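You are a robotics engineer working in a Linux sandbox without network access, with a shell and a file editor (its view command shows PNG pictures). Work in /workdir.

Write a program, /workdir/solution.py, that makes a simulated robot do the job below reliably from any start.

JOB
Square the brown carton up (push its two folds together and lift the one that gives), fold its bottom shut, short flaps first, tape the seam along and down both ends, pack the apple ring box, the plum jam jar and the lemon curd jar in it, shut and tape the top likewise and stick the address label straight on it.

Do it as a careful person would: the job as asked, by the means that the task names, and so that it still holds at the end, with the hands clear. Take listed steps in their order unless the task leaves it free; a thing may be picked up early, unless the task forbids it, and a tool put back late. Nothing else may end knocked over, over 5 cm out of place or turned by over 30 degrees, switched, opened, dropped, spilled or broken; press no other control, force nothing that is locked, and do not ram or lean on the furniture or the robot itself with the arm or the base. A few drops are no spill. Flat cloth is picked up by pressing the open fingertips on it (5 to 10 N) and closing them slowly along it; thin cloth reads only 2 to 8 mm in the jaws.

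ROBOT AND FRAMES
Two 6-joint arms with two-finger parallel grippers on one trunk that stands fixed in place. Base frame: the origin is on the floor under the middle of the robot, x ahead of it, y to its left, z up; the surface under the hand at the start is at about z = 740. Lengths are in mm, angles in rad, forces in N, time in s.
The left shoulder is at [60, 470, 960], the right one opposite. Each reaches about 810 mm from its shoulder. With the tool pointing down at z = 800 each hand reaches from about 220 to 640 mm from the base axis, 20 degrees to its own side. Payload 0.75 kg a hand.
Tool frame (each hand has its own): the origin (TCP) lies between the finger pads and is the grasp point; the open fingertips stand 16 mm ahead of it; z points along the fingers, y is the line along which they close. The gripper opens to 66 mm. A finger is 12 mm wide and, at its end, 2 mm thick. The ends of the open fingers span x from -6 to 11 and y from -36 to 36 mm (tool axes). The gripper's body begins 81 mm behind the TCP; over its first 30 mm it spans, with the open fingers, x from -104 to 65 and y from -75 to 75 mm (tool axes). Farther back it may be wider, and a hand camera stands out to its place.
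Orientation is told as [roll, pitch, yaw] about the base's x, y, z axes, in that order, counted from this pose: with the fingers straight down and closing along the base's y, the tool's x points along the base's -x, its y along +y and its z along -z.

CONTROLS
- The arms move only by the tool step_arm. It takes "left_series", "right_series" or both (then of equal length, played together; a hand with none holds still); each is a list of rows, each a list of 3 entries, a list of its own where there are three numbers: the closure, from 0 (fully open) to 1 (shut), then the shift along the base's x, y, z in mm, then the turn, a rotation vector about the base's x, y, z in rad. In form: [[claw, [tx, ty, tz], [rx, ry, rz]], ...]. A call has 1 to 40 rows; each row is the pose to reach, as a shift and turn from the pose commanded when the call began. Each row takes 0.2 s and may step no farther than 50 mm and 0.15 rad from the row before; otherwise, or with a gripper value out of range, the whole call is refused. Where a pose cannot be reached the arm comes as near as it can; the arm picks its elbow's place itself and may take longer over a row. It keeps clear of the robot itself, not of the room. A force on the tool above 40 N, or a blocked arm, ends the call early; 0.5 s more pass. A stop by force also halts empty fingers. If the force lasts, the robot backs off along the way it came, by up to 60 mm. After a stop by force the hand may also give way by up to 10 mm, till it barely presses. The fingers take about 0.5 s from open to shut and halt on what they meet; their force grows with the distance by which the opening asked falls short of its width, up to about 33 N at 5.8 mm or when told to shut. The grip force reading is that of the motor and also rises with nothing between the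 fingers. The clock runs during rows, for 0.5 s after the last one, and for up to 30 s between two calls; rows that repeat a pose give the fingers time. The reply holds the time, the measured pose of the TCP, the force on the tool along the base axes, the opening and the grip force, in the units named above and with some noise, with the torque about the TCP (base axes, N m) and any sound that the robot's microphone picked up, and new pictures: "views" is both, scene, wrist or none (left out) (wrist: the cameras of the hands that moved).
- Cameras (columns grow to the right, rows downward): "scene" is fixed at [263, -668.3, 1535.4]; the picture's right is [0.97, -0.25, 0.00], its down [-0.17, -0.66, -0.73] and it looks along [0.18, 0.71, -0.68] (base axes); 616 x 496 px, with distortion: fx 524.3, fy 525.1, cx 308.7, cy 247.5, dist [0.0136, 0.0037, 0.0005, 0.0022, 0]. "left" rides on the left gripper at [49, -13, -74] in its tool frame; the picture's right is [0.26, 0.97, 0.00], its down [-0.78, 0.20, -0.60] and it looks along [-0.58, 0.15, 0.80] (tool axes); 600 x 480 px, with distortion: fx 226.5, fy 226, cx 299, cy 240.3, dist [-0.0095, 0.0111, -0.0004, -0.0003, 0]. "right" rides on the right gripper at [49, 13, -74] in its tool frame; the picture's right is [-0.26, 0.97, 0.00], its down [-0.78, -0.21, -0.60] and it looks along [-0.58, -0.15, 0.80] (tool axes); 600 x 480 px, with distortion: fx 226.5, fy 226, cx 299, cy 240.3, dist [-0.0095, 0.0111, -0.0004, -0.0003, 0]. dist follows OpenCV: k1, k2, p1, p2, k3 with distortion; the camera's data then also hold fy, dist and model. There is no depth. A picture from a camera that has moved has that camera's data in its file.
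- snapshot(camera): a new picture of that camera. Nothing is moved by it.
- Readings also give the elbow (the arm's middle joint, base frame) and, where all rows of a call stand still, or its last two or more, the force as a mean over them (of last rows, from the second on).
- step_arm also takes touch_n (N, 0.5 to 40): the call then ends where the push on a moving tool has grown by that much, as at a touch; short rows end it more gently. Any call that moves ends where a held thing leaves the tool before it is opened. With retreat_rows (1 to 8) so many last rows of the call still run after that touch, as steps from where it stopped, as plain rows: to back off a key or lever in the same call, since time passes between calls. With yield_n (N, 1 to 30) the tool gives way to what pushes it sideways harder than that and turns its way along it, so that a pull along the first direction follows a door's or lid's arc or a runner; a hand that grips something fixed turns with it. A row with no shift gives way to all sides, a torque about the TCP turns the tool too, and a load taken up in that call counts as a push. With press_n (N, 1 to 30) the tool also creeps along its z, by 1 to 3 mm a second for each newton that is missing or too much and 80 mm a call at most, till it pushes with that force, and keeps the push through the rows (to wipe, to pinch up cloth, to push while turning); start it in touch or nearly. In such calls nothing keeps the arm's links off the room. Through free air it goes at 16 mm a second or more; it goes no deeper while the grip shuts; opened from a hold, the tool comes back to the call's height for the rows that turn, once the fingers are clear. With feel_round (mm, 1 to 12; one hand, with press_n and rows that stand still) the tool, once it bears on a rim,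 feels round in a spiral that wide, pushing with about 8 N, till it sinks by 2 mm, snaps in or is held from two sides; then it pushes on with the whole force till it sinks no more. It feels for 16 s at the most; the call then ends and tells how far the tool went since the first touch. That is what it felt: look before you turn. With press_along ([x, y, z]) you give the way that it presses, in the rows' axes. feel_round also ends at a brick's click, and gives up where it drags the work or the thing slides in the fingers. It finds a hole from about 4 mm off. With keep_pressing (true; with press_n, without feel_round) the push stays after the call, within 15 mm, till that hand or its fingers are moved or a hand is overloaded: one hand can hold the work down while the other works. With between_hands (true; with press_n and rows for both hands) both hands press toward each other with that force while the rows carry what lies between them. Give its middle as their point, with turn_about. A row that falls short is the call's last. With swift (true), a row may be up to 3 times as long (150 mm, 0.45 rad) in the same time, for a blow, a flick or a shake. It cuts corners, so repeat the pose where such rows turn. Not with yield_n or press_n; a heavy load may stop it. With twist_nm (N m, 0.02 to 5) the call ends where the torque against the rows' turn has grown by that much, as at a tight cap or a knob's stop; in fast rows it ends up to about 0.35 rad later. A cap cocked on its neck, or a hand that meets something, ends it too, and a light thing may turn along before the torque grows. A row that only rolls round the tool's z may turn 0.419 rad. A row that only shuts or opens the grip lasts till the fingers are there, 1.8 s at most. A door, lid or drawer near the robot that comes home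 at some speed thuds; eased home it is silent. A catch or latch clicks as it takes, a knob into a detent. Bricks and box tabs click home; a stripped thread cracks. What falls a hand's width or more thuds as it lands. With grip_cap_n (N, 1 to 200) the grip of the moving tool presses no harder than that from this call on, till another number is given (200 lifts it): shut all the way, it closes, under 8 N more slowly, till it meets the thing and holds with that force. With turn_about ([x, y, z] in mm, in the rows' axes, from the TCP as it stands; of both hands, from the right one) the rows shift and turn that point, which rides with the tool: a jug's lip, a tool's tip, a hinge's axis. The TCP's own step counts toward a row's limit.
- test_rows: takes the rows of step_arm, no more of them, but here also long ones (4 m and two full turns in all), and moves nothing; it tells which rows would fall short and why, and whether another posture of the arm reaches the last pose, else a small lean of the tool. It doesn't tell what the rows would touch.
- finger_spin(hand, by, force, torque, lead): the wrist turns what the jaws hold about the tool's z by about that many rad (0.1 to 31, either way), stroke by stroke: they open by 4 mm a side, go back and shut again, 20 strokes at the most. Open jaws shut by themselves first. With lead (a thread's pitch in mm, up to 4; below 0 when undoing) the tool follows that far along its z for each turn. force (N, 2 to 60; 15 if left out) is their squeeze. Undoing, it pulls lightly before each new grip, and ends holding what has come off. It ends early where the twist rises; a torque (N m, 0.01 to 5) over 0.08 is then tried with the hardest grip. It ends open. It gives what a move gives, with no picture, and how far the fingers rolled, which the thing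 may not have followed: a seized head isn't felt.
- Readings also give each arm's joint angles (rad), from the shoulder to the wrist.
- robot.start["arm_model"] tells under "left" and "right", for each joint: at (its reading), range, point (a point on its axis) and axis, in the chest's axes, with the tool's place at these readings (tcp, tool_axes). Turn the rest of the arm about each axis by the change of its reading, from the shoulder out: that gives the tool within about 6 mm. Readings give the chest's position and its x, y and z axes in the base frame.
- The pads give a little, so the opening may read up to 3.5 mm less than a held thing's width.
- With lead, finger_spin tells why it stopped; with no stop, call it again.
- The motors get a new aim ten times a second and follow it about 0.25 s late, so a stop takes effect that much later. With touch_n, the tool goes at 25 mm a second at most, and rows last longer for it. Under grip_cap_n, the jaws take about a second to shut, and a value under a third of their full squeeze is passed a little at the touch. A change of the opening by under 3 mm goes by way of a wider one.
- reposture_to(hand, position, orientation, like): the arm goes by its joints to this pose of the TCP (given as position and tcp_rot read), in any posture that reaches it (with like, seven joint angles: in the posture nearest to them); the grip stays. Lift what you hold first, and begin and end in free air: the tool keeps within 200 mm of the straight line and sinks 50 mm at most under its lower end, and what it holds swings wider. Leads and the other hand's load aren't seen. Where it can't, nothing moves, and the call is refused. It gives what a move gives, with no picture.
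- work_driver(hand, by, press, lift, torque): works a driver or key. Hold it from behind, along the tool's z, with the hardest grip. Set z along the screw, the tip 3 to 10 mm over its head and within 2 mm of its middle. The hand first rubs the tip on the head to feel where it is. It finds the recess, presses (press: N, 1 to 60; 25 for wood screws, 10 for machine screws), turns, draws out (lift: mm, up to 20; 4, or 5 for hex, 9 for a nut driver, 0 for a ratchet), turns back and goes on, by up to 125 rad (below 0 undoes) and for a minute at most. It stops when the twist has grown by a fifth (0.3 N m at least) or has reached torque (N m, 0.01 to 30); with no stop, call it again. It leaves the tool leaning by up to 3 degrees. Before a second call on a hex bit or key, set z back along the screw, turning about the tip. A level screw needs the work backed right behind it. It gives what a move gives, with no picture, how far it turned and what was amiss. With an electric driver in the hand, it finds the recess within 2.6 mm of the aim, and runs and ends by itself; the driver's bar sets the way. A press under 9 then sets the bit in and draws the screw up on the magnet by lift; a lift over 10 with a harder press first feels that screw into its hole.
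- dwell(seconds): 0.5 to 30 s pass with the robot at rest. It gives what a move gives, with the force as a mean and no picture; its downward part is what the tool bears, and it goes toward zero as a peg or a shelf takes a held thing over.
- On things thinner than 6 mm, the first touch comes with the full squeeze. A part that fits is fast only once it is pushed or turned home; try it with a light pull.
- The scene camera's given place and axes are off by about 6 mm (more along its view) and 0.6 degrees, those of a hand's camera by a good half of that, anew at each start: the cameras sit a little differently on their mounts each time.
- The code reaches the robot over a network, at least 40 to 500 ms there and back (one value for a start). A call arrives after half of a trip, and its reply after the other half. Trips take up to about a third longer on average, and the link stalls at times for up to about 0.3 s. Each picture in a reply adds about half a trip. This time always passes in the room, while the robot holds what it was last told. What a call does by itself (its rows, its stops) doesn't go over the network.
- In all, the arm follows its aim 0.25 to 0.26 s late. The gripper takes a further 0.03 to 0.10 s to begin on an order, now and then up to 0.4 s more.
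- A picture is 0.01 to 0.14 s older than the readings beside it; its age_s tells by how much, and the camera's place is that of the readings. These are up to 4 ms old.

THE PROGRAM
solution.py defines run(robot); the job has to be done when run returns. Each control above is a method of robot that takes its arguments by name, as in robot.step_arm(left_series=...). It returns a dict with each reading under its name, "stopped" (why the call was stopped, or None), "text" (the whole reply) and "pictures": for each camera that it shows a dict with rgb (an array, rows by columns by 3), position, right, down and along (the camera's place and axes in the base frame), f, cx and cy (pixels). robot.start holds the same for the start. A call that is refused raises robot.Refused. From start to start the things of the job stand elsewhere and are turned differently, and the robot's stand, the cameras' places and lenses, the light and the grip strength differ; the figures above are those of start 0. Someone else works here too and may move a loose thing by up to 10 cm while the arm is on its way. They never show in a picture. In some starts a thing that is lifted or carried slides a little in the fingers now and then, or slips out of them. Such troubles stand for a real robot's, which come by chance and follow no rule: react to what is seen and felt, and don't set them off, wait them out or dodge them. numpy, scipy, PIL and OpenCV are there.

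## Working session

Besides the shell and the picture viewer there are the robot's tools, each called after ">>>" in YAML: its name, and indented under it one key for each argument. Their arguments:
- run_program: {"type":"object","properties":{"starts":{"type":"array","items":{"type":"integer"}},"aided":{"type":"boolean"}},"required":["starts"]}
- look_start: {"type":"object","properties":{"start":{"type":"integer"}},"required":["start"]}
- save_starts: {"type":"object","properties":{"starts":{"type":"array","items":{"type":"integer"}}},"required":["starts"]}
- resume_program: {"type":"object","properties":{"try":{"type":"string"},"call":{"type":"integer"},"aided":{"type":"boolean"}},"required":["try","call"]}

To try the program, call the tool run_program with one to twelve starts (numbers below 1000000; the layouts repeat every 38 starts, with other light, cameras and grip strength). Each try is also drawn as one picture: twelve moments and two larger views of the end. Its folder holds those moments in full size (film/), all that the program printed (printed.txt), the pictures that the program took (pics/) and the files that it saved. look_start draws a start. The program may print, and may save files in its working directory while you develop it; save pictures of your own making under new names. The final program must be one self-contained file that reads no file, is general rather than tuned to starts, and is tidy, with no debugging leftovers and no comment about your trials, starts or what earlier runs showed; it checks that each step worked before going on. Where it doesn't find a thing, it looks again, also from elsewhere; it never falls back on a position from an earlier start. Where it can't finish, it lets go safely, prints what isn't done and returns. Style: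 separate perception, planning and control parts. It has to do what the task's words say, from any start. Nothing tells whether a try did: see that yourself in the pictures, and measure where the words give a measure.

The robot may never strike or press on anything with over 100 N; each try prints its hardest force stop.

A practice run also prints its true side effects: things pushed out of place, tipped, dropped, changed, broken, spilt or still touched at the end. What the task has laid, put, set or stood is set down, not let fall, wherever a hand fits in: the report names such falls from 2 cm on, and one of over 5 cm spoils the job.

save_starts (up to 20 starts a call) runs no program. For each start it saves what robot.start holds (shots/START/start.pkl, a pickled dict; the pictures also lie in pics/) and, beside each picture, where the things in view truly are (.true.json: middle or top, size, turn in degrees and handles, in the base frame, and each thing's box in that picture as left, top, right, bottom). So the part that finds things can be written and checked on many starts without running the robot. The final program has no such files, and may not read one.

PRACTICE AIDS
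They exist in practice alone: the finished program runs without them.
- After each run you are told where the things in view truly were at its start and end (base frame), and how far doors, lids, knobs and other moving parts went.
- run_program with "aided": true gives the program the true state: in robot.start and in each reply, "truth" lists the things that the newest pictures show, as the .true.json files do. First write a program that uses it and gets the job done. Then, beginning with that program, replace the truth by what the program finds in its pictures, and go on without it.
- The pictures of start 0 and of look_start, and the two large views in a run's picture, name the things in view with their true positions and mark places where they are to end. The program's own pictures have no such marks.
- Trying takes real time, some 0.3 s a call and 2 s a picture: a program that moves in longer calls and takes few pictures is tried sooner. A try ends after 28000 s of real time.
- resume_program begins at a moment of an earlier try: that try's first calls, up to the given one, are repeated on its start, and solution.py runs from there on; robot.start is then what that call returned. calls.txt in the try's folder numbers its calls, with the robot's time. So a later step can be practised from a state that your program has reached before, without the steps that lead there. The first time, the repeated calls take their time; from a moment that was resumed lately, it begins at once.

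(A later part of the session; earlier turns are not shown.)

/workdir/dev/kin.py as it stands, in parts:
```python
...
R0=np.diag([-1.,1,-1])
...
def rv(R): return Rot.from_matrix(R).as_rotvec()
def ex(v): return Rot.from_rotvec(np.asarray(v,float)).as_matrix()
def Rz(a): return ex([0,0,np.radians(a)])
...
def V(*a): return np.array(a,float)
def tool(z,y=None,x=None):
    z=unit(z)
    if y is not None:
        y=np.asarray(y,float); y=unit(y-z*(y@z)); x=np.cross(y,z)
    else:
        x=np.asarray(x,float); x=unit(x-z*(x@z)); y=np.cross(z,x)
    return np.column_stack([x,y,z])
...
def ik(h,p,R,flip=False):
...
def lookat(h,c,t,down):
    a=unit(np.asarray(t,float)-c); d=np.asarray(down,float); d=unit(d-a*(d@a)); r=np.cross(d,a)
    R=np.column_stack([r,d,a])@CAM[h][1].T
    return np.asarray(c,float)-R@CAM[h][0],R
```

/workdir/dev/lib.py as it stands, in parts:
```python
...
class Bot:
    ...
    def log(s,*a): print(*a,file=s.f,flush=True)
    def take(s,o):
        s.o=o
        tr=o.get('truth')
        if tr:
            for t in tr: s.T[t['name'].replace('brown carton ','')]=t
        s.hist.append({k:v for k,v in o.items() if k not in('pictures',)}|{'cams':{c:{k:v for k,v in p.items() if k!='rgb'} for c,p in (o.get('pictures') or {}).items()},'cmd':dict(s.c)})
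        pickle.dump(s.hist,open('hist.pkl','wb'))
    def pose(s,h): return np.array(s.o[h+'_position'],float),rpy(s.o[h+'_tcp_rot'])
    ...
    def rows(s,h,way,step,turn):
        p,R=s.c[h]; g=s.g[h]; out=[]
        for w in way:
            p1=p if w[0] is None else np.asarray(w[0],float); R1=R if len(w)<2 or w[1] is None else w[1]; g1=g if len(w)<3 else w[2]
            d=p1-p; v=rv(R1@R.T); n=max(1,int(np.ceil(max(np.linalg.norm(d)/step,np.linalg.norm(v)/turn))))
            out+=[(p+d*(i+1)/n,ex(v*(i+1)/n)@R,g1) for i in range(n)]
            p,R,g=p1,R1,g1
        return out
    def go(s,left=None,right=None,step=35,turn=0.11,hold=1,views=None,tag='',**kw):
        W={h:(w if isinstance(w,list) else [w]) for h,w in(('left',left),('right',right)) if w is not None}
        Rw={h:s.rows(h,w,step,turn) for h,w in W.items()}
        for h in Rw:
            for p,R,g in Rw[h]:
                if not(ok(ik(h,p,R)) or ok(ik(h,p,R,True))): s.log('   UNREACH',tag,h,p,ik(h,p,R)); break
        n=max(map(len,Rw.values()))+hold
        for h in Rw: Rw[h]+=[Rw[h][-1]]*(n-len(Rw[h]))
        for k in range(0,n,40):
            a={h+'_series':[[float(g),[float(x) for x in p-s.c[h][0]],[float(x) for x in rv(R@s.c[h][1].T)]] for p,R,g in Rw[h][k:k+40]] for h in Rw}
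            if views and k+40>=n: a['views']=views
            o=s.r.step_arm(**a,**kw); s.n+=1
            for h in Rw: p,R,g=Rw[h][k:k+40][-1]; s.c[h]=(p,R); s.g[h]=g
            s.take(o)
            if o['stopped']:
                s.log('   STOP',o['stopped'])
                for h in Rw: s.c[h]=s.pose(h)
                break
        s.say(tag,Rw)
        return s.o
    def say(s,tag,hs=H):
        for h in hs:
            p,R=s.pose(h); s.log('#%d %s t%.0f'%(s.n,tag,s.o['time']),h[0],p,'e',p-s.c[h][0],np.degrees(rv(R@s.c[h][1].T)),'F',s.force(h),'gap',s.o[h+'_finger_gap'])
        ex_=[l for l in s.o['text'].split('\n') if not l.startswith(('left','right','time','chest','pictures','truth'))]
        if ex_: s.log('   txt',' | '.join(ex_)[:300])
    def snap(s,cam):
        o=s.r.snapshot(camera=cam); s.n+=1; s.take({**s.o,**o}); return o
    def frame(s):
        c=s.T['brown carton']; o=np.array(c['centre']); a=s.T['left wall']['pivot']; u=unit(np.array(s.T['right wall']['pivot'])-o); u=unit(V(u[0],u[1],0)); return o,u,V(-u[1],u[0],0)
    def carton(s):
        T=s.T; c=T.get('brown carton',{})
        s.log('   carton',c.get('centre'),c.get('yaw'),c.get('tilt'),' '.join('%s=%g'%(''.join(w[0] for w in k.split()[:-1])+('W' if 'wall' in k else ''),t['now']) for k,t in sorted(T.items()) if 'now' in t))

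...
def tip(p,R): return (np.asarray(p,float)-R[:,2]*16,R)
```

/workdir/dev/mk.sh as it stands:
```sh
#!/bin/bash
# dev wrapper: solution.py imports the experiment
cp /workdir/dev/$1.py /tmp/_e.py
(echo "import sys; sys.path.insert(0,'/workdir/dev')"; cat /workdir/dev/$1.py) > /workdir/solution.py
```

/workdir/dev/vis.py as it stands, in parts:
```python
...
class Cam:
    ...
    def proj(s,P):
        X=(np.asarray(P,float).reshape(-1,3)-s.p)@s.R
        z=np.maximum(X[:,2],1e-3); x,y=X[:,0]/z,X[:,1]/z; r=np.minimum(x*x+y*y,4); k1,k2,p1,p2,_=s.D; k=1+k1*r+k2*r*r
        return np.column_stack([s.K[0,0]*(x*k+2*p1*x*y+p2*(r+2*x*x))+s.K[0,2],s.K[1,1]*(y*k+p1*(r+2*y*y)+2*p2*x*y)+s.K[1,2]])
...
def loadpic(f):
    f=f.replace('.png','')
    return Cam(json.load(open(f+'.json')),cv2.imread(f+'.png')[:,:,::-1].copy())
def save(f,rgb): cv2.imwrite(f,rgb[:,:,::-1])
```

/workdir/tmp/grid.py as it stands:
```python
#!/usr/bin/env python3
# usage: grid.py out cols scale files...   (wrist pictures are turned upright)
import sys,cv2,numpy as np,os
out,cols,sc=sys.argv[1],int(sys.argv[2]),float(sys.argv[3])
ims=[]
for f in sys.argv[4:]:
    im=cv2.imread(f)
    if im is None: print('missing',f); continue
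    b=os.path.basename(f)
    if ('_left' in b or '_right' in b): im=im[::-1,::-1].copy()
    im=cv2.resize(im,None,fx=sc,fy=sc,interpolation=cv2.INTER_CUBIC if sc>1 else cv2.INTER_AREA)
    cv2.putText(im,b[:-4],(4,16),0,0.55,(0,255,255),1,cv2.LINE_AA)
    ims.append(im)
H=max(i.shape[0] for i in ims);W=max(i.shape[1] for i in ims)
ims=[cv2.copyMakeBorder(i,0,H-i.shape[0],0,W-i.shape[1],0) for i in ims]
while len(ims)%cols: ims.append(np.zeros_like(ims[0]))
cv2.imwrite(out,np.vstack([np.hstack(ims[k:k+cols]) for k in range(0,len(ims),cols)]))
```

>>> run_program:
  starts: [0]
  aided: true

```text
start 0: the program ran to its end; ended at 57 s after 20 calls; force stops 0; side effects: none; picture: runs/006_start0/film.png
truly, at the start (base frame, mm): brown carton middle [465.0, -14.0, 744.0], turned -89.0 degrees; apple ring box middle [408.0, 199.0, 771.0], turned 111.0 degrees; brown carton inside top [422.0, -15.0, 825.0], turned -89.0 degrees; plum jam jar middle [296.0, 109.0, 775.0], turned 28.0 degrees; lemon curd jar middle [309.0, 197.0, 775.0], turned 20.0 degrees; address label middle [569.0, 248.0, 815.0], turned -124.0 degrees; brown carton left bottom flap middle [379.0, 9.0, 750.0], turned to 0.0 degrees (shut 90.0, open 0.0); brown carton front bottom flap middle [376.0, -16.0, 744.0], turned to 0.0 degrees (shut 90.0, open 0.0); brown carton back bottom flap middle [379.0, -176.0, 753.0], turned to 0.0 degrees (shut 90.0, open 0.0); brown carton left wall middle [464.0, 11.0, 750.0], turned to 2.0 degrees (shut 90.0, open 0.0); brown carton right bottom flap middle [383.0, -201.0, 747.0], turned to -0.0 degrees (shut 90.0, open 0.0); brown carton back wall middle [467.0, -174.0, 753.0], turned to 178.0 degrees (shut 90.0, open 0.0);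 brown carton right wall middle [468.0, -199.0, 747.0], turned to 2.0 degrees (shut 90.0, open 0.0); brown carton left top flap middle [549.0, 13.0, 750.0], turned to 0.0 degrees (shut 90.0, open 0.0); brown carton front top flap middle [553.0, -12.0, 744.0], turned to 0.0 degrees (shut 90.0, open 0.0); brown carton back top flap middle [556.0, -172.0, 753.0], turned to 0.0 degrees (shut 90.0, open 0.0)
truly, at the end (base frame, mm): brown carton middle [430.0, -101.0, 744.0], turned -90.0 degrees; apple ring box middle [408.0, 200.0, 771.0], turned 110.0 degrees; brown carton inside top [388.0, -101.0, 825.0], turned -90.0 degrees; plum jam jar middle [296.0, 109.0, 775.0], turned 28.0 degrees; lemon curd jar middle [309.0, 197.0, 775.0], turned 20.0 degrees; address label middle [569.0, 248.0, 815.0], turned -124.0 degrees; brown carton left wall middle [431.0, -76.0, 750.0], turned to 2.0 degrees (shut 90.0, open 0.0); brown carton left bottom flap middle [346.0, -76.0, 750.0], turned to 0.0 degrees (shut 90.0, open 0.0); brown carton left top flap middle [515.0, -77.0, 750.0], turned to 0.0 degrees (shut 90.0, open 0.0); brown carton front bottom flap middle [342.0, -101.0, 744.0], turned to 0.0 degrees (shut 90.0, open 0.0); brown carton right wall middle [430.0, -287.0, 747.0], turned to 2.0 degrees (shut 90.0, open 0.0); brown carton back wall middle [430.0, -261.0, 753.0], turned to 178.0 degrees (shut 90.0, open 0.0); brown carton front top flap middle [519.0, -102.0, 744.0], turned to 0.0 degrees (shut 90.0, open 0.0); brown carton back top flap middle [519.0, -262.0, 753.0], turned to 0.0 degrees (shut 90.0, open 0.0); brown carton right bottom flap middle [345.0, -286.0, 747.0], turned to 0.1 degrees (shut 90.0, open 0.0); brown carton back bottom flap middle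 [341.0, -261.0, 753.0], turned to 0.0 degrees (shut 90.0, open 0.0)
truly, parts that move: brown carton left bottom flap turns from 90 (shut) to 0 (open) degrees: 0 at the start, 0 to 0 on the way, 0 at the end; brown carton front bottom flap turns from 90 (shut) to 0 (open) degrees: 0 at the start, 0 to 0 on the way, 0 at the end; brown carton back bottom flap turns from 90 (shut) to 0 (open) degrees: 0 at the start, 0 to 0 on the way, 0 at the end; brown carton left wall turns from 90 (shut) to 0 (open) degrees: 2 at the start, 2 to 2 on the way, 2 at the end; brown carton right bottom flap turns from 90 (shut) to 0 (open) degrees: -0 at the start, -0 to 0.1 on the way, 0.1 at the end; brown carton back wall turns from 90 (shut) to 0 (open) degrees: 178 at the start, 178 to 178 on the way, 178 at the end; brown carton right wall turns from 90 (shut) to 0 (open) degrees: 2 at the start, 2 to 2 on the way, 2 at the end; brown carton left top flap turns from 90 (shut) to 0 (open) degrees: 0 at the start, 0 to 0 on the way, 0 at the end
```

```bash
cd /workdir; R=runs/006_start0; grep -v "^left\|^right\|^chest" $R/log.txt | cut -c1-220 | head -42; P=$R/pics; ls $P/*png | tr '\n' ' ' | sed "s#$P/##g"; tmp/grid.py tmp/a.png 3 1 $(ls $P/*.png | tail -n +6 | head -6)
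```

```text
   carton [465.0, -14.0, 744.0] -89.0 0 bb=0 bt=0 bW=178 fb=0 ft=0 lb=0 lt=0 lW=2 rb=-0 rW=2
#1  t3 l [ 399.4  250.9 1003.5] e [-0.6  0.9  3.5] [-0.3 -0.3 -0.2] F [-0.5 -0.6  1. ] gap 66.0
#1  t3 r [ 464.8 -112.9  795.6] e [-0.2 -2.9  5.6] [ 0.7 -0.2 -0.5] F [1.3 0.6 1.6] gap 66.0
   STOP stopped in row 9 (right hand): the force on the tool changed by as much as was asked; the commanded pose now lies on the row's line, as far along as the tool got
#2 touch t6 r [ 466.  -112.3  770.5] e [0. 0. 0.] [0. 0. 0.] F [-0.9  0.2  2.1] gap 66.0
   txt stopped in row 9 (right hand): the force on the tool changed by as much as was asked; the commanded pose now lies on the row's line, as far along as the tool got
time: 5.9
stopped in row 9 (right hand): the force on the tool changed by as much as was asked; the commanded pose now lies on the row's line, as far along as the tool got
#3 drag t10 r [ 427.4 -200.   771.3] e [ 1.4 12.3  0.8] [ 1.2 -1.   1. ] F [5.1 6.6 7.8] gap 65.5
   carton [431.0, -99.0, 747.0] -90.0 2 bb=0 bt=0 bW=178 fb=0 ft=0 lb=0 lt=0 lW=2 rb=0.1 rt=0.1 rW=2
#4  t11 r [ 423.9 -213.   854.1] e [ -3.5 -13.  -17.2] [-1.5  2.2 -0.8] F [ 1.   0.9 -3.2] gap 66.0
   carton [430.0, -101.0, 744.0] -90.0 0 bb=0 bt=0 bW=178 fb=0 ft=0 lb=0 lt=0 lW=2 rb=0.1 rt=0.1 rW=2
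#5  t16 l [427.8  34.9 874.7] e [-2.2  5.   1. ] [-0.4  1.3 -0.4] F [-4.1  2.9  0.9] gap 0.0
#5  t16 r [ 427.8 -405.2  870.2] e [-2.2 -8.3 -3.5] [-0.   1.5 -0.9] F [-3.7  0.7  0.6] gap 0.0
#6  t18 l [427.3  33.6 772.5] e [-2.7  3.7  3.8] [-0.5  1.2 -0.7] F [-1.3  1.4  1.5] gap 0.0
#6  t18 r [ 429.4 -405.6  770.2] e [-0.6 -8.7  1.5] [ 0.   1.1 -0.9] F [-3.4 -0.4 10.6] gap 0.0
   STOP stopped in row 6 (left hand): the force on the tool changed by as much as was asked; the commanded pose now lies on the row's line, as far along as the tool got
#7 ltouch t20 l [426.   34.3 761.7] e [0. 0. 0.] [0. 0. 0.] F [-1.3  2.1  3.8] gap 0.0
   txt stopped in row 6 (left hand): the force on the tool changed by as much as was asked; the commanded pose now lies on the row's line, as far along as the tool got
   STOP stopped in row 3 (right hand): the force on the tool changed by as much as was asked; the commanded pose now lies on the row's line, as far along as the tool got
#8 rtouch t21 r [ 429.5 -405.6  770.3] e [0. 0. 0.] [0. 0. 0.] F [-1.3  0.6  2.8] gap 0.0
   txt stopped in row 3 (right hand): the force on the tool changed by as much as was asked; the commanded pose now lies on the row's line, as far along as the tool got
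#9  t24 l [425.7  23.  766.1] e [-0.2  1.7  3.4] [-0.1 -0.2 -0.1] F [-3.3  2.8  2.3] gap 0.0
#9  t24 r [ 429.1 -386.8  768.3] e [-0.4 -1.2 -3. ] [-0.2  0.   0.2] F [ 2.9 -0.2 -1.2] gap 0.0
   carton [430.0, -101.0, 744.0] -90.0 0 bb=0 bt=0 bW=178 fb=0 ft=0 lb=0 lt=0 lW=2 rb=0.1 rt=0.1 rW=2
#10  t26 r [ 428.9 -375.   767.8] e [-0.6 -1.4 -3.5] [-0.1  0.1  0.1] F [ 4.  -1.  -2.4] gap 0.0
   carton [430.0, -101.0, 744.0] -90.0 0 bb=0 bt=0 bW=178 fb=0 ft=0 lb=0 lt=0 lW=2 rb=0.1 rt=0.1 rW=2
#11 a10 t27 r [ 429.3 -365.8  774.6] e [-0.7 -1.2 -5.2] [-0.1  0.5 -0.1] F [ 4.8 -0.4 -3.5] gap 0.0
   carton [430.0, -101.0, 744.0] -90.0 0 bb=0 bt=0 bW=178 fb=0 ft=0 lb=0 lt=0 lW=2 rb=0.1 rt=0.1 rW=2
#12 a25 t30 r [ 431.3 -346.2  807.8] e [ 1.3 -2.4 -5.1] [-0.3  0.2 -0.3] F [ 4.7 -0.6 -3.3] gap 0.0
   carton [430.0, -101.0, 744.0] -90.0 0 bb=0 bt=0 bW=178 fb=0 ft=0 lb=0 lt=0 lW=2 rb=0.1 rt=0.1 rW=2
#13 a45 t32 r [ 428.  -317.4  844. ] e [-2.  -1.5 -8.7] [-0.3  0.9 -0.3] F [-0.8 -0.7 -2.8] gap 0.0
   carton [430.0, -101.0, 744.0] -90.0 0 bb=0 bt=0 bW=178 fb=0 ft=0 lb=0 lt=0 lW=2 rb=0.1 rt=0.1 rW=2
#14 a70 t35 r [ 426.7 -267.4  876.3] e [-3.3 -2.6 -9. ] [-0.6  1.2 -0.1] F [ 1.1  0.2 -2.5] gap 0.0
   carton [430.0, -101.0, 744.0] -90.0 0 bb=0 bt=0 bW=178 fb=0 ft=0 lb=0 lt=0 lW=2 rb=0.1 rt=0.1 rW=2
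#15 a90 t37 r [ 428.3 -219.9  888.6] e [-1.7 -3.  -5.1] [-0.7  0.3  0.2] F [-2.7 -1.4 -1.2] gap 0.0
   carton [430.0, -101.0, 744.0] -90.0 0 bb=0 bt=0 bW=178 fb=0 ft=0 lb=0 lt=0 lW=2 rb=0.1 rt=0.1 rW=2
#16 a110 t40 r [ 429.1 -172.5  883.6] e [-0.9 -3.5 -1.7] [-0.8 -0.2  0.1] F [-3.7 -2.1  0.8] gap 0.0
   carton [430.0, -101.0, 744.0] -90.0 0 bb=0 bt=0 bW=178 fb=0 ft=0 lb=0 lt=0 lW=2 rb=0.1 rt=0.1 rW=2
#17 a125 t42 r [ 430.1 -140.7  867. ] e [ 0.1 -4.1 -1.4] [-0.9 -0.3  0.1] F [-3.3 -2.6  0.9] gap 0.0
   carton [430.0, -101.0, 744.0] -90.0 0 bb=0 bt=0 bW=178 fb=0 ft=0 lb=0 lt=0 lW=2 rb=0.1 rt=0.1 rW=2
#18  t46 r [ 433.  -316.6  892.7] e [ 3.   0.  -5.7] [-0.3  0.4 -0.4] F [ 4.3  0.1 -2.2] gap 0.0
000_left.png 000_right.png 000_scene.png 004_scene.png 005_scene.png 010_right.png 010_scene.png 011_scene.png 012_right.png 012_scene.png 013_scene.png 014_scene.png 015_scene.png 016_scene.png 017_scene.png 018_scene.png 019_scene.png 020_scene.png 023_scene.png 
```

View /workdir/tmp/a.png

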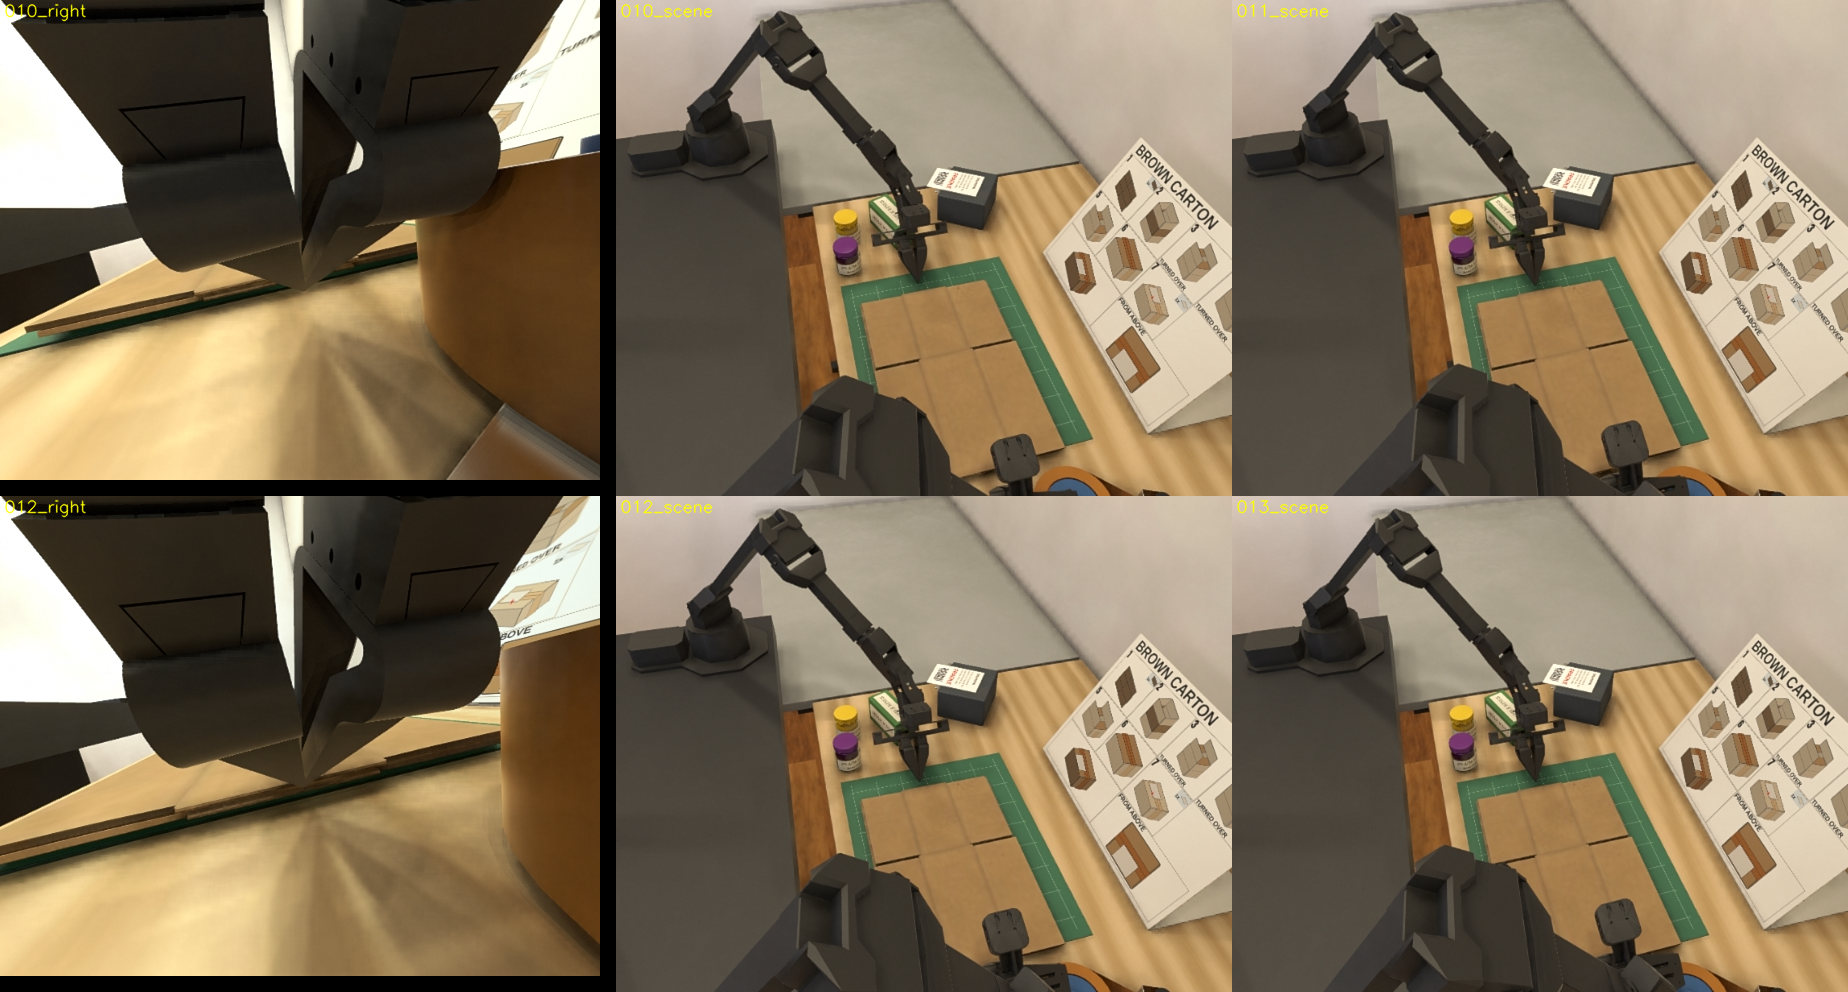

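```bash
cd /workdir/dev; cat > e3.py <<'E'
from lib import *
def run(robot):
    b=Bot(robot)
    P=V(380,-60,980)
    p,R=lookat('left',V(380,190,1060),P+V(0,0,80),V(0,0,1)); b.log(ik('left',p,R))
    b.go(left=(p,R),right=(P,R0,1),hold=4); b.snap('left')
    b.go(right=(P,Rz(90)@R0,1),hold=6); b.snap('left')
    b.go(right=(P,Rz(90)@R0,0),hold=4); b.snap('left')
    b.go(right=(P,Rz(0)@R0,0),hold=4)
    b.go(right=(P,Rz(-90)@R0,0),hold=6); b.snap('left')
E
./mk.sh e3
```

```text
(no output)
```

>>> run_program:
  starts: [0]

```text
start 0: the program ran to its end; ended at 24 s after 9 calls; force stops 0; side effects: none; picture: runs/007_start0/film.png
truly, at the start (base frame, mm): brown carton middle [465.0, -14.0, 744.0], turned -89.0 degrees; apple ring box middle [408.0, 199.0, 771.0], turned 111.0 degrees; brown carton inside top [422.0, -15.0, 825.0], turned -89.0 degrees; plum jam jar middle [296.0, 109.0, 775.0], turned 28.0 degrees; lemon curd jar middle [309.0, 197.0, 775.0], turned 20.0 degrees; address label middle [569.0, 248.0, 815.0], turned -124.0 degrees; brown carton left bottom flap middle [379.0, 9.0, 750.0], turned to 0.0 degrees (shut 90.0, open 0.0); brown carton front bottom flap middle [376.0, -16.0, 744.0], turned to 0.0 degrees (shut 90.0, open 0.0); brown carton back bottom flap middle [379.0, -176.0, 753.0], turned to 0.0 degrees (shut 90.0, open 0.0); brown carton left wall middle [464.0, 11.0, 750.0], turned to 2.0 degrees (shut 90.0, open 0.0); brown carton right bottom flap middle [383.0, -201.0, 747.0], turned to -0.0 degrees (shut 90.0, open 0.0); brown carton back wall middle [467.0, -174.0, 753.0], turned to 178.0 degrees (shut 90.0, open 0.0); brown carton right wall middle [468.0, -199.0, 747.0], turned to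 2.0 degrees (shut 90.0, open 0.0); brown carton left top flap middle [549.0, 13.0, 750.0], turned to 0.0 degrees (shut 90.0, open 0.0); brown carton front top flap middle [553.0, -12.0, 744.0], turned to 0.0 degrees (shut 90.0, open 0.0); brown carton back top flap middle [556.0, -172.0, 753.0], turned to 0.0 degrees (shut 90.0, open 0.0)
truly, at the end (base frame, mm): apple ring box middle [408.0, 199.0, 771.0], turned 111.0 degrees; brown carton inside top [422.0, -15.0, 825.0], turned -89.0 degrees; plum jam jar middle [296.0, 109.0, 775.0], turned 28.0 degrees; lemon curd jar middle [309.0, 197.0, 775.0], turned 20.0 degrees; address label middle [569.0, 248.0, 815.0], turned -124.0 degrees; brown carton left bottom flap middle [379.0, 9.0, 750.0], turned to 0.0 degrees (shut 90.0, open 0.0); brown carton front bottom flap middle [376.0, -16.0, 744.0], turned to 0.0 degrees (shut 90.0, open 0.0); brown carton back bottom flap middle [379.0, -176.0, 753.0], turned to 0.0 degrees (shut 90.0, open 0.0); brown carton left wall middle [464.0, 11.0, 750.0], turned to 2.0 degrees (shut 90.0, open 0.0); brown carton back wall middle [467.0, -174.0, 753.0], turned to 178.0 degrees (shut 90.0, open 0.0); brown carton right bottom flap middle [383.0, -201.0, 747.0], turned to -0.0 degrees (shut 90.0, open 0.0); brown carton right wall middle [468.0, -199.0, 747.0], turned to 2.0 degrees (shut 90.0, open 0.0); brown carton left top flap middle [549.0, 13.0, 750.0], turned to 0.0 degrees (shut 90.0, open 0.0); brown carton front top flap middle [553.0, -12.0, 744.0], turned to 0.0 degrees (shut 90.0, open 0.0); brown carton back top flap middle [556.0, -172.0, 753.0], turned to 0.0 degrees (shut 90.0, open 0.0); brown carton right top flap middle [553.0, -198.0, 747.0], turned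 to -0.0 degrees (shut 90.0, open 0.0)
truly, parts that move: brown carton left bottom flap turns from 90 (shut) to 0 (open) degrees: 0 at the start, 0 to 0 on the way, 0 at the end; brown carton front bottom flap turns from 90 (shut) to 0 (open) degrees: 0 at the start, 0 to 0 on the way, 0 at the end; brown carton back bottom flap turns from 90 (shut) to 0 (open) degrees: 0 at the start, 0 to 0 on the way, 0 at the end; brown carton left wall turns from 90 (shut) to 0 (open) degrees: 2 at the start, 2 to 2 on the way, 2 at the end; brown carton right bottom flap turns from 90 (shut) to 0 (open) degrees: -0 at the start, -0 to -0 on the way, -0 at the end; brown carton back wall turns from 90 (shut) to 0 (open) degrees: 178 at the start, 178 to 178 on the way, 178 at the end; brown carton right wall turns from 90 (shut) to 0 (open) degrees: 2 at the start, 2 to 2 on the way, 2 at the end; brown carton left top flap turns from 90 (shut) to 0 (open) degrees: 0 at the start, 0 to 0 on the way, 0 at the end
```

```bash
cd /workdir/dev; cat > gv.py <<'E'
from vis import *
R_='../runs/007_start0/'
fs=sorted(glob.glob(R_+'pics/*_left.png'))[1:]
ims=[]
for f in fs:
    c=loadpic(f); a=np.arange(-140,140,0.6); z=np.arange(260,-40,-0.6)
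    A,Zz=np.meshgrid(a,z); P=np.stack([380+A,np.full_like(A,-60),980+Zz],-1)
    uv=c.proj(P).reshape(*A.shape,2).astype(np.float32); im=cv2.remap(c.rgb,uv[...,0],uv[...,1],cv2.INTER_CUBIC)
    im=(255*(im/255.)**0.55).astype(np.uint8)
    for g in range(-140,140,20): cv2.line(im,(int((g+140)/.6),0),(int((g+140)/.6),999),(255,0,0) if g==0 else (90,120,255),1)
    for g in range(-40,260,20): cv2.line(im,(0,int((260-g)/.6)),(999,int((260-g)/.6)),(255,0,0) if g==0 else (90,120,255),1)
    ims.append(im)
save('../tmp/a.png',np.hstack(ims))
E
python3 gv.py; cat ../runs/007_start0/log.txt
```

```text
[ 0.6  0.1  1.7  1.   1.  -1.7]
#1  t5 l [ 378.3  102.6 1053.5] e [-1.8  2.2 -2.8] [ 0.5  1.  -0.9] F [-4.4  1.5 -1.8] gap 66.0
#1  t5 r [379.4 -61.8 984.3] e [-0.6 -1.8  4.3] [ 0.6 -0.  -0.3] F [-0.7 -1.1  0.9] gap 0.0
#3  t11 r [378.7 -61.5 981.7] e [-1.3 -1.5  1.7] [-0.4  1.8 -0.2] F [-4.9 -6.5 -2. ] gap 0.0
#5  t13 r [378.8 -61.3 981.9] e [-1.2 -1.3  1.9] [-0.3  1.8 -0.2] F [-2.7 -4.4 -1.6] gap 65.7
#7  t18 r [380.2 -61.  970.5] e [ 0.2 -1.  -9.5] [-0.4  0.9  0.1] F [4.7 5.3 0.4] gap 65.7
#8  t23 r [379.5 -62.3 977.3] e [-0.5 -2.3 -2.7] [-1.7 -0.2  0.4] F [-0.2  0.1 -0.4] gap 65.7
```

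View /workdir/tmp/a.png

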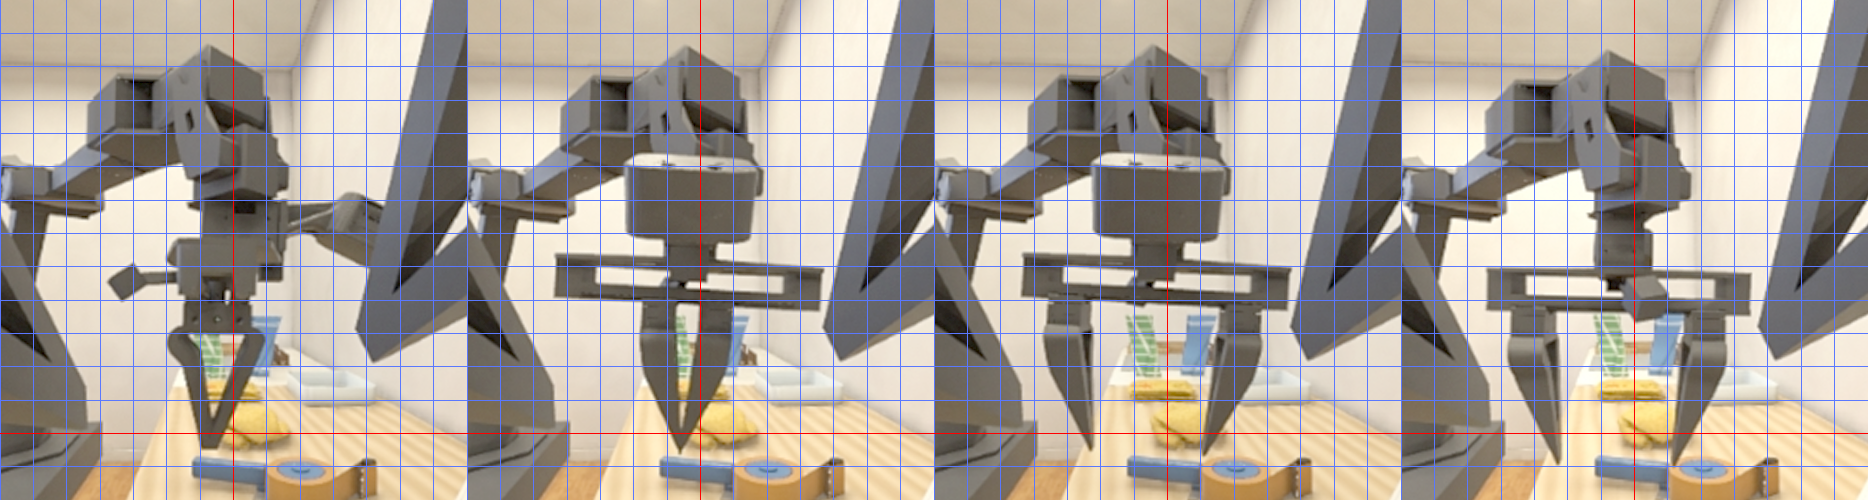

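```bash
cd /workdir/dev; python3 - <<'E'
s=open('lib.py').read()
s=s.replace("s.log('   STOP',o['stopped'])","s.log('   STOP',o['stopped'][:110])")
s=s.replace("'pictures','truth'))]","'pictures','truth','stopped'))]")
s=s.replace("for h in Rw: s.c[h]=s.pose(h)","for h in Rw: s.c[h]=s.stop_pose(h,c0[h],Rw[h][k:k+40],o['stopped'])")
s=s.replace("            o=s.r.step_arm(**a,**kw)","            c0=dict(s.c); o=s.r.step_arm(**a,**kw)")
s=s.replace("    def say(s,","""    def stop_pose(s,h,c0,rows,why):
        import re
        m=re.search(r'row (\\d+)',why)
        if not m or 'line' not in why: return s.pose(h)
        p=s.pose(h)[0]; best=None; pts=[c0]+[r[:2] for r in rows[:int(m.group(1))]]
        for (a,Ra),(e,Re) in zip(pts,pts[1:]):
            d=e-a; t=np.clip((p-a)@d/max(d@d,1e-9),0,1); q=a+t*d; k=np.linalg.norm(q-p)
            if best is None or k<best[0]: best=(k,q,ex(rv(Re@Ra.T)*t)@Ra)
        return best[1:]
    def say(s,""")
s=s.replace("def say(s,tag,hs=H):\n","def say(s,tag,hs=H):\n        if tag is None: return\n").replace("tag='',**kw","tag=None,**kw")
open('lib.py','w').write(s)
E
cat > e2.py <<'E'
from lib import *
def run(robot):
    b=Bot(robot); b.carton()
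    o,u,v=b.frame(); o[2]=742
    def RL(t): t=np.radians(t); return tool(u*np.sin(t)-Z*np.cos(t),y=v)
    def RR(t): t=np.radians(t); return tool(-u*np.sin(t)-Z*np.cos(t),y=-v)
    L=o-u*105; Rf=o+u*265
    b.go(left=[tip(L-u*12+Z*150,RL(15))+(.4,)],right=[tip(Rf+u*15+Z*150,RR(25))+(.4,)],hold=3)
    b.go(left=tip(L-u*12+Z*15,RL(15)),right=tip(Rf+u*15+Z*15,RR(25)),hold=3,tag='pre')
    b.go(left=tip(L-u*12-Z*15,RL(15)),touch_n=3,step=3,tag='ltouch')
    b.go(right=tip(Rf+u*15-Z*15,RR(25)),touch_n=3,step=3,tag='rtouch')
    pl=b.c['left'][0]; pr=b.c['right'][0]
    b.go(left=(pl+u*12,),right=(pr-u*15,),step=4,views='both',tag='in');b.carton()
    b.go(right=(pr-u*27,),step=3,tag='in2');b.carton()
    piv=o+u*105
    for a in (8,20,45):
        r=148
        t=piv+r*(u*np.cos(np.radians(a))+Z*np.sin(np.radians(a)))
        b.go(right=tip(t,RR(25+a*.4)),step=8,views='scene' if a>30 else None,tag='a%d'%a); b.carton()
    sh=u*80; piv=piv+sh
    b.go(left=(b.c['left'][0]+sh,),right=(b.c['right'][0]+sh,),step=8,tag='shift'); b.carton()
    tl=b.c['left'][0]+b.c['left'][1][:,2]*16
    b.go(left=tip(tl,RL(45)),tag='tilt',views='scene'); b.carton()
    for a in (60,75,90):
        r=145
        t=piv+r*(u*np.cos(np.radians(a))+Z*np.sin(np.radians(a)))
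        b.go(right=tip(t,RR(45)),step=8,views='scene' if a>80 else None,tag='a%d'%a); b.carton()
    b.go(right=(b.c['right'][0]+u*150+Z*30,),step=15,views='scene'); b.carton()
    b.take(robot.dwell(seconds=10)); b.carton()
E
./mk.sh e2
```

```text
(no output)
```

>>> run_program:
  starts: [0]
  aided: true

```text
start 0: the program ran to its end; ended at 46 s after 16 calls; force stops 0; side effects: pc carton left is still touched; picture: runs/008_start0/film.png
truly, at the start (base frame, mm): brown carton middle [465.0, -14.0, 744.0], turned -89.0 degrees; apple ring box middle [408.0, 199.0, 771.0], turned 111.0 degrees; brown carton inside top [422.0, -15.0, 825.0], turned -89.0 degrees; plum jam jar middle [296.0, 109.0, 775.0], turned 28.0 degrees; lemon curd jar middle [309.0, 197.0, 775.0], turned 20.0 degrees; address label middle [569.0, 248.0, 815.0], turned -124.0 degrees; brown carton left bottom flap middle [379.0, 9.0, 750.0], turned to 0.0 degrees (shut 90.0, open 0.0); brown carton front bottom flap middle [376.0, -16.0, 744.0], turned to 0.0 degrees (shut 90.0, open 0.0); brown carton back bottom flap middle [379.0, -176.0, 753.0], turned to 0.0 degrees (shut 90.0, open 0.0); brown carton left wall middle [464.0, 11.0, 750.0], turned to 2.0 degrees (shut 90.0, open 0.0); brown carton right bottom flap middle [383.0, -201.0, 747.0], turned to -0.0 degrees (shut 90.0, open 0.0); brown carton back wall middle [467.0, -174.0, 753.0], turned to 178.0 degrees (shut 90.0, open 0.0); brown carton right wall middle [468.0, -199.0, 747.0], turned to 2.0 degrees (shut 90.0, open 0.0); brown carton left top flap middle [549.0, 13.0, 750.0], turned to 0.0 degrees (shut 90.0, open 0.0); brown carton front top flap middle [553.0, -12.0, 744.0],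 turned to 0.0 degrees (shut 90.0, open 0.0); brown carton back top flap middle [556.0, -172.0, 753.0], turned to 0.0 degrees (shut 90.0, open 0.0)
truly, at the end (base frame, mm): brown carton middle [465.0, -20.0, 744.0], turned -88.0 degrees; apple ring box middle [408.0, 199.0, 771.0], turned 111.0 degrees; brown carton inside top [422.0, -22.0, 825.0], turned -88.0 degrees; plum jam jar middle [296.0, 109.0, 775.0], turned 28.0 degrees; lemon curd jar middle [309.0, 197.0, 775.0], turned 20.0 degrees; address label middle [569.0, 248.0, 815.0], turned -124.0 degrees; brown carton left wall middle [464.0, 5.0, 750.0], turned to 2.0 degrees (shut 90.0, open 0.0); brown carton left top flap middle [549.0, 7.0, 750.0], turned to 0.0 degrees (shut 90.0, open 0.0); brown carton left bottom flap middle [379.0, 2.0, 750.0], turned to 0.0 degrees (shut 90.0, open 0.0); brown carton front top flap middle [553.0, -18.0, 744.0], turned to 0.0 degrees (shut 90.0, open 0.0); brown carton front bottom flap middle [376.0, -23.0, 744.0], turned to 0.0 degrees (shut 90.0, open 0.0); blue tape gun middle [487.0, -477.0, 769.0], turned 19.0 degrees; brown carton back wall middle [469.0, -180.0, 753.0], turned to 178.0 degrees (shut 90.0, open 0.0); brown carton back top flap middle [558.0, -177.0, 753.0], turned to 0.0 degrees (shut 90.0, open 0.0); brown carton back bottom flap middle [381.0, -183.0, 753.0], turned to 0.0 degrees (shut 90.0, open 0.0); brown carton right wall middle [470.0, -205.0, 747.0], turned to 2.0 degrees (shut 90.0, open 0.0)
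truly, parts that move: brown carton left bottom flap turns from 90 (shut) to 0 (open) degrees: 0 at the start, 0 to 0 on the way, 0 at the end; brown carton front bottom flap turns from 90 (shut) to 0 (open) degrees: 0 at the start, 0 to 0 on the way, 0 at the end; brown carton back bottom flap turns from 90 (shut) to 0 (open) degrees: 0 at the start, 0 to 0 on the way, 0 at the end; brown carton left wall turns from 90 (shut) to 0 (open) degrees: 2 at the start, 2 to 2 on the way, 2 at the end; brown carton right bottom flap turns from 90 (shut) to 0 (open) degrees: -0 at the start, -0 to -0 on the way, -0 at the end; brown carton back wall turns from 90 (shut) to 0 (open) degrees: 178 at the start, 178 to 178 on the way, 178 at the end; brown carton right wall turns from 90 (shut) to 0 (open) degrees: 2 at the start, 2 to 2 on the way, 2 at the end; brown carton left top flap turns from 90 (shut) to 0 (open) degrees: 0 at the start, 0 to 0 on the way, 0 at the end
```

```bash
cd /workdir; cat > tmp/L <<'E'
#!/bin/bash
ls -d /workdir/runs/[0-9]* | sort -t/ -k4,4n | tail -${1:-1} | head -1
E
chmod +x tmp/L; R=$(tmp/L); head -22 $R/log.txt | cut -c1-200; P=$R/pics; tmp/grid.py tmp/a.png 3 1 $(ls $P/*.png | tail -n +4 | head -3)
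```

```text
   carton [465.0, -14.0, 744.0] -89.0 0 bb=0 bt=0 bW=178 fb=0 ft=0 lb=0 lt=0 lW=2 rb=-0 rW=2
#2 pre t6 l [461.7 108.9 773.9] e [-2.1  1.8  1.4] [-0.1  1.3 -0.5] F [ 0.6 -0.2  1.6] gap 39.9
#2 pre t6 r [ 467.1 -302.2  777.8] e [-0.6 -1.5  6.3] [0.4 1.4 0.7] F [ 0.7 -0.5  1.6] gap 40.0
   STOP stopped in row 5 (left hand): the force on the tool changed by as much as was asked; the commanded pose now li
#3 ltouch t8 l [461.2 108.8 765.3] e [-2.6  1.7  0. ] [-0.1  1.3 -0.2] F [-0.1  0.1  0.1] gap 39.9
   STOP stopped in row 10 (right hand): the force on the tool changed by as much as was asked; the commanded pose now 
#4 rtouch t11 r [ 466.9 -302.5  758.2] e [-0.8 -1.8  0. ] [0.5 1.2 0.6] F [1.3 0.2 2.5] gap 40.2
#5 in t13 l [461.9  97.3 768.8] e [-2.1  2.2  3.5] [-0.3  1.  -0.2] F [-4.8  3.4  1.5] gap 39.9
#5 in t13 r [ 464.5 -288.9  759.4] e [-3.1 -3.2  1.2] [0.3 1.5 0.8] F [-3.6 -1.3  1.3] gap 39.7
   carton [465.0, -14.0, 744.0] -89.0 0 bb=0 bt=0 bW=178 fb=0 ft=0 lb=0 lt=0 lW=2 rb=-0 rt=-0 rW=2
#6 in2 t15 r [ 465.3 -277.8  760.9] e [-2.2 -4.   2.7] [0.4 1.4 0.7] F [-4.1 -1.1  2. ] gap 39.7
   carton [463.0, -5.0, 744.0] -88.0 0 bb=0 bt=0 bW=178 fb=0 ft=0 lb=0 lt=0 lW=2 rb=-0 rt=-0 rW=2
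#7 a8 t16 r [ 464.6 -275.3  769.2] e [-2.9 -2.2 -7.5] [-0.1  2.2  0.7] F [ 4.4  0.8 -3.9] gap 39.7
   carton [462.0, -2.0, 744.0] -88.0 0 bb=0 bt=0 bW=178 fb=0 ft=0 lb=0 lt=0 lW=2 rb=-0 rt=-0 rW=2
#8 a20 t18 r [ 466.1 -267.9  799.2] e [-1.3 -1.1 -6.8] [-0.   1.6  0.8] F [ 4.4  1.1 -3.7] gap 39.7
   carton [462.0, -2.0, 744.0] -88.0 0 bb=0 bt=0 bW=178 fb=0 ft=0 lb=0 lt=0 lW=2 rb=-0 rt=-0 rW=2
#9 a45 t21 r [ 464.2 -238.2  847.1] e [ -2.9  -3.6 -11.3] [-0.4  2.4  0.7] F [ 0.   0.2 -2.8] gap 39.7
   carton [462.0, -2.0, 744.0] -88.0 0 bb=0 bt=0 bW=178 fb=0 ft=0 lb=0 lt=0 lW=2 rb=-0 rt=-0 rW=2
#10 shift t24 l [466.6  19.5 767.9] e [1.9 4.4 2.6] [-0.2  1.  -0. ] F [-5.4  5.8  2.5] gap 39.9
#10 shift t24 r [ 469.2 -314.2  853.1] e [ 1.3  0.4 -5.3] [0.3 1.8 0.6] F [ 4.3  0.8 -1.9] gap 39.7
   carton [464.0, -18.0, 744.0] -88.0 0 bb=0 bt=0 bW=178 fb=0 ft=0 lb=0 lt=0 lW=2 rb=-0 rt=-0 rW=2
#11 tilt t26 l [466.8  20.  770.6] e [ 2.1 -2.3  9.4] [-0.8  0.1 -0.8] F [ 3.4 -1.1  5.4] gap 39.9
```

View /workdir/tmp/a.png

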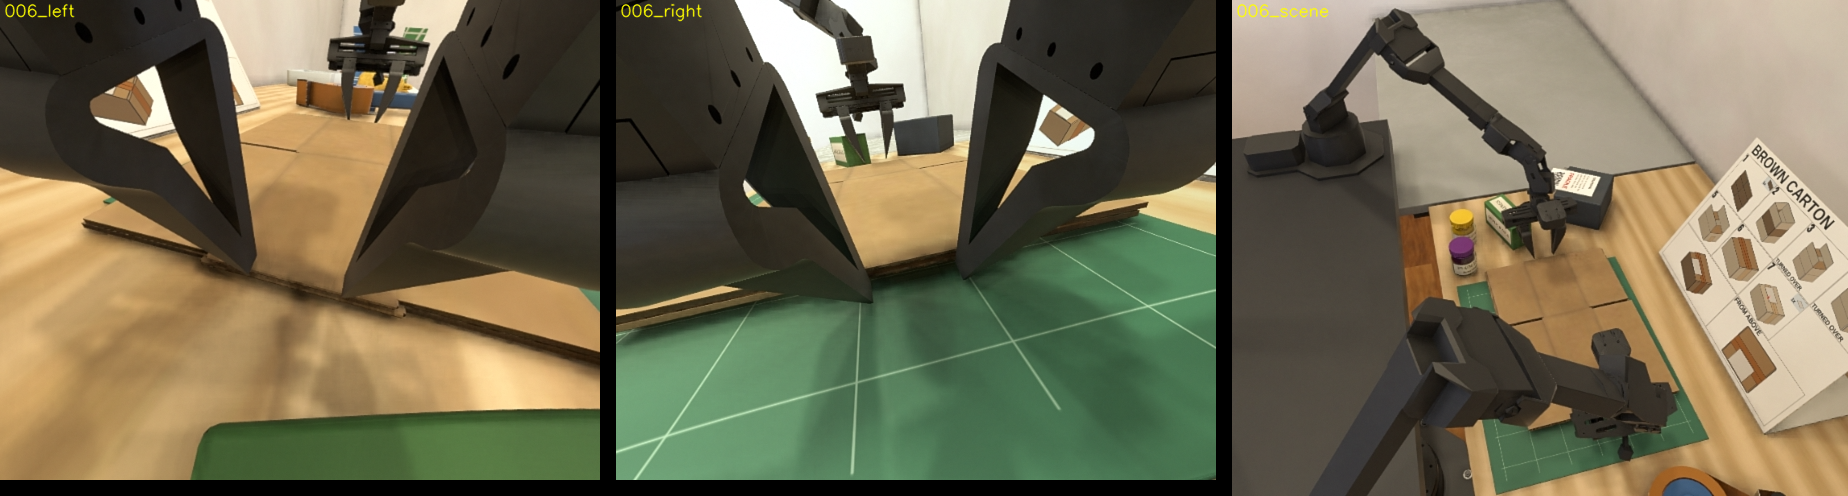

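```bash
cd /workdir/dev; python3 - <<'E'
s=open('e2.py').read()
a=s.index("    b.go(left=tip(L-u*12-Z*15"); e=s.index("    piv=o+u*105")
s=s[:a]+"""    b.go(left=tip(L-u*12-Z*10,RL(15)),right=tip(Rf+u*15-Z*8,RR(25)),step=4,tag='down')
    pl=b.c['left'][0]; pr=b.c['right'][0]
    b.go(left=(pl+u*12,),right=(pr-u*15,),step=4,tag='in');b.carton()
    b.go(right=(pr-u*29+Z*8,),step=3,tag='in2',views='wrist');b.carton()
"""+s[e:]
s=s.replace("r=148","r=143").replace("r=145","r=143")
open('e2.py','w').write(s)
E
./mk.sh e2
```

```text
(no output)
```

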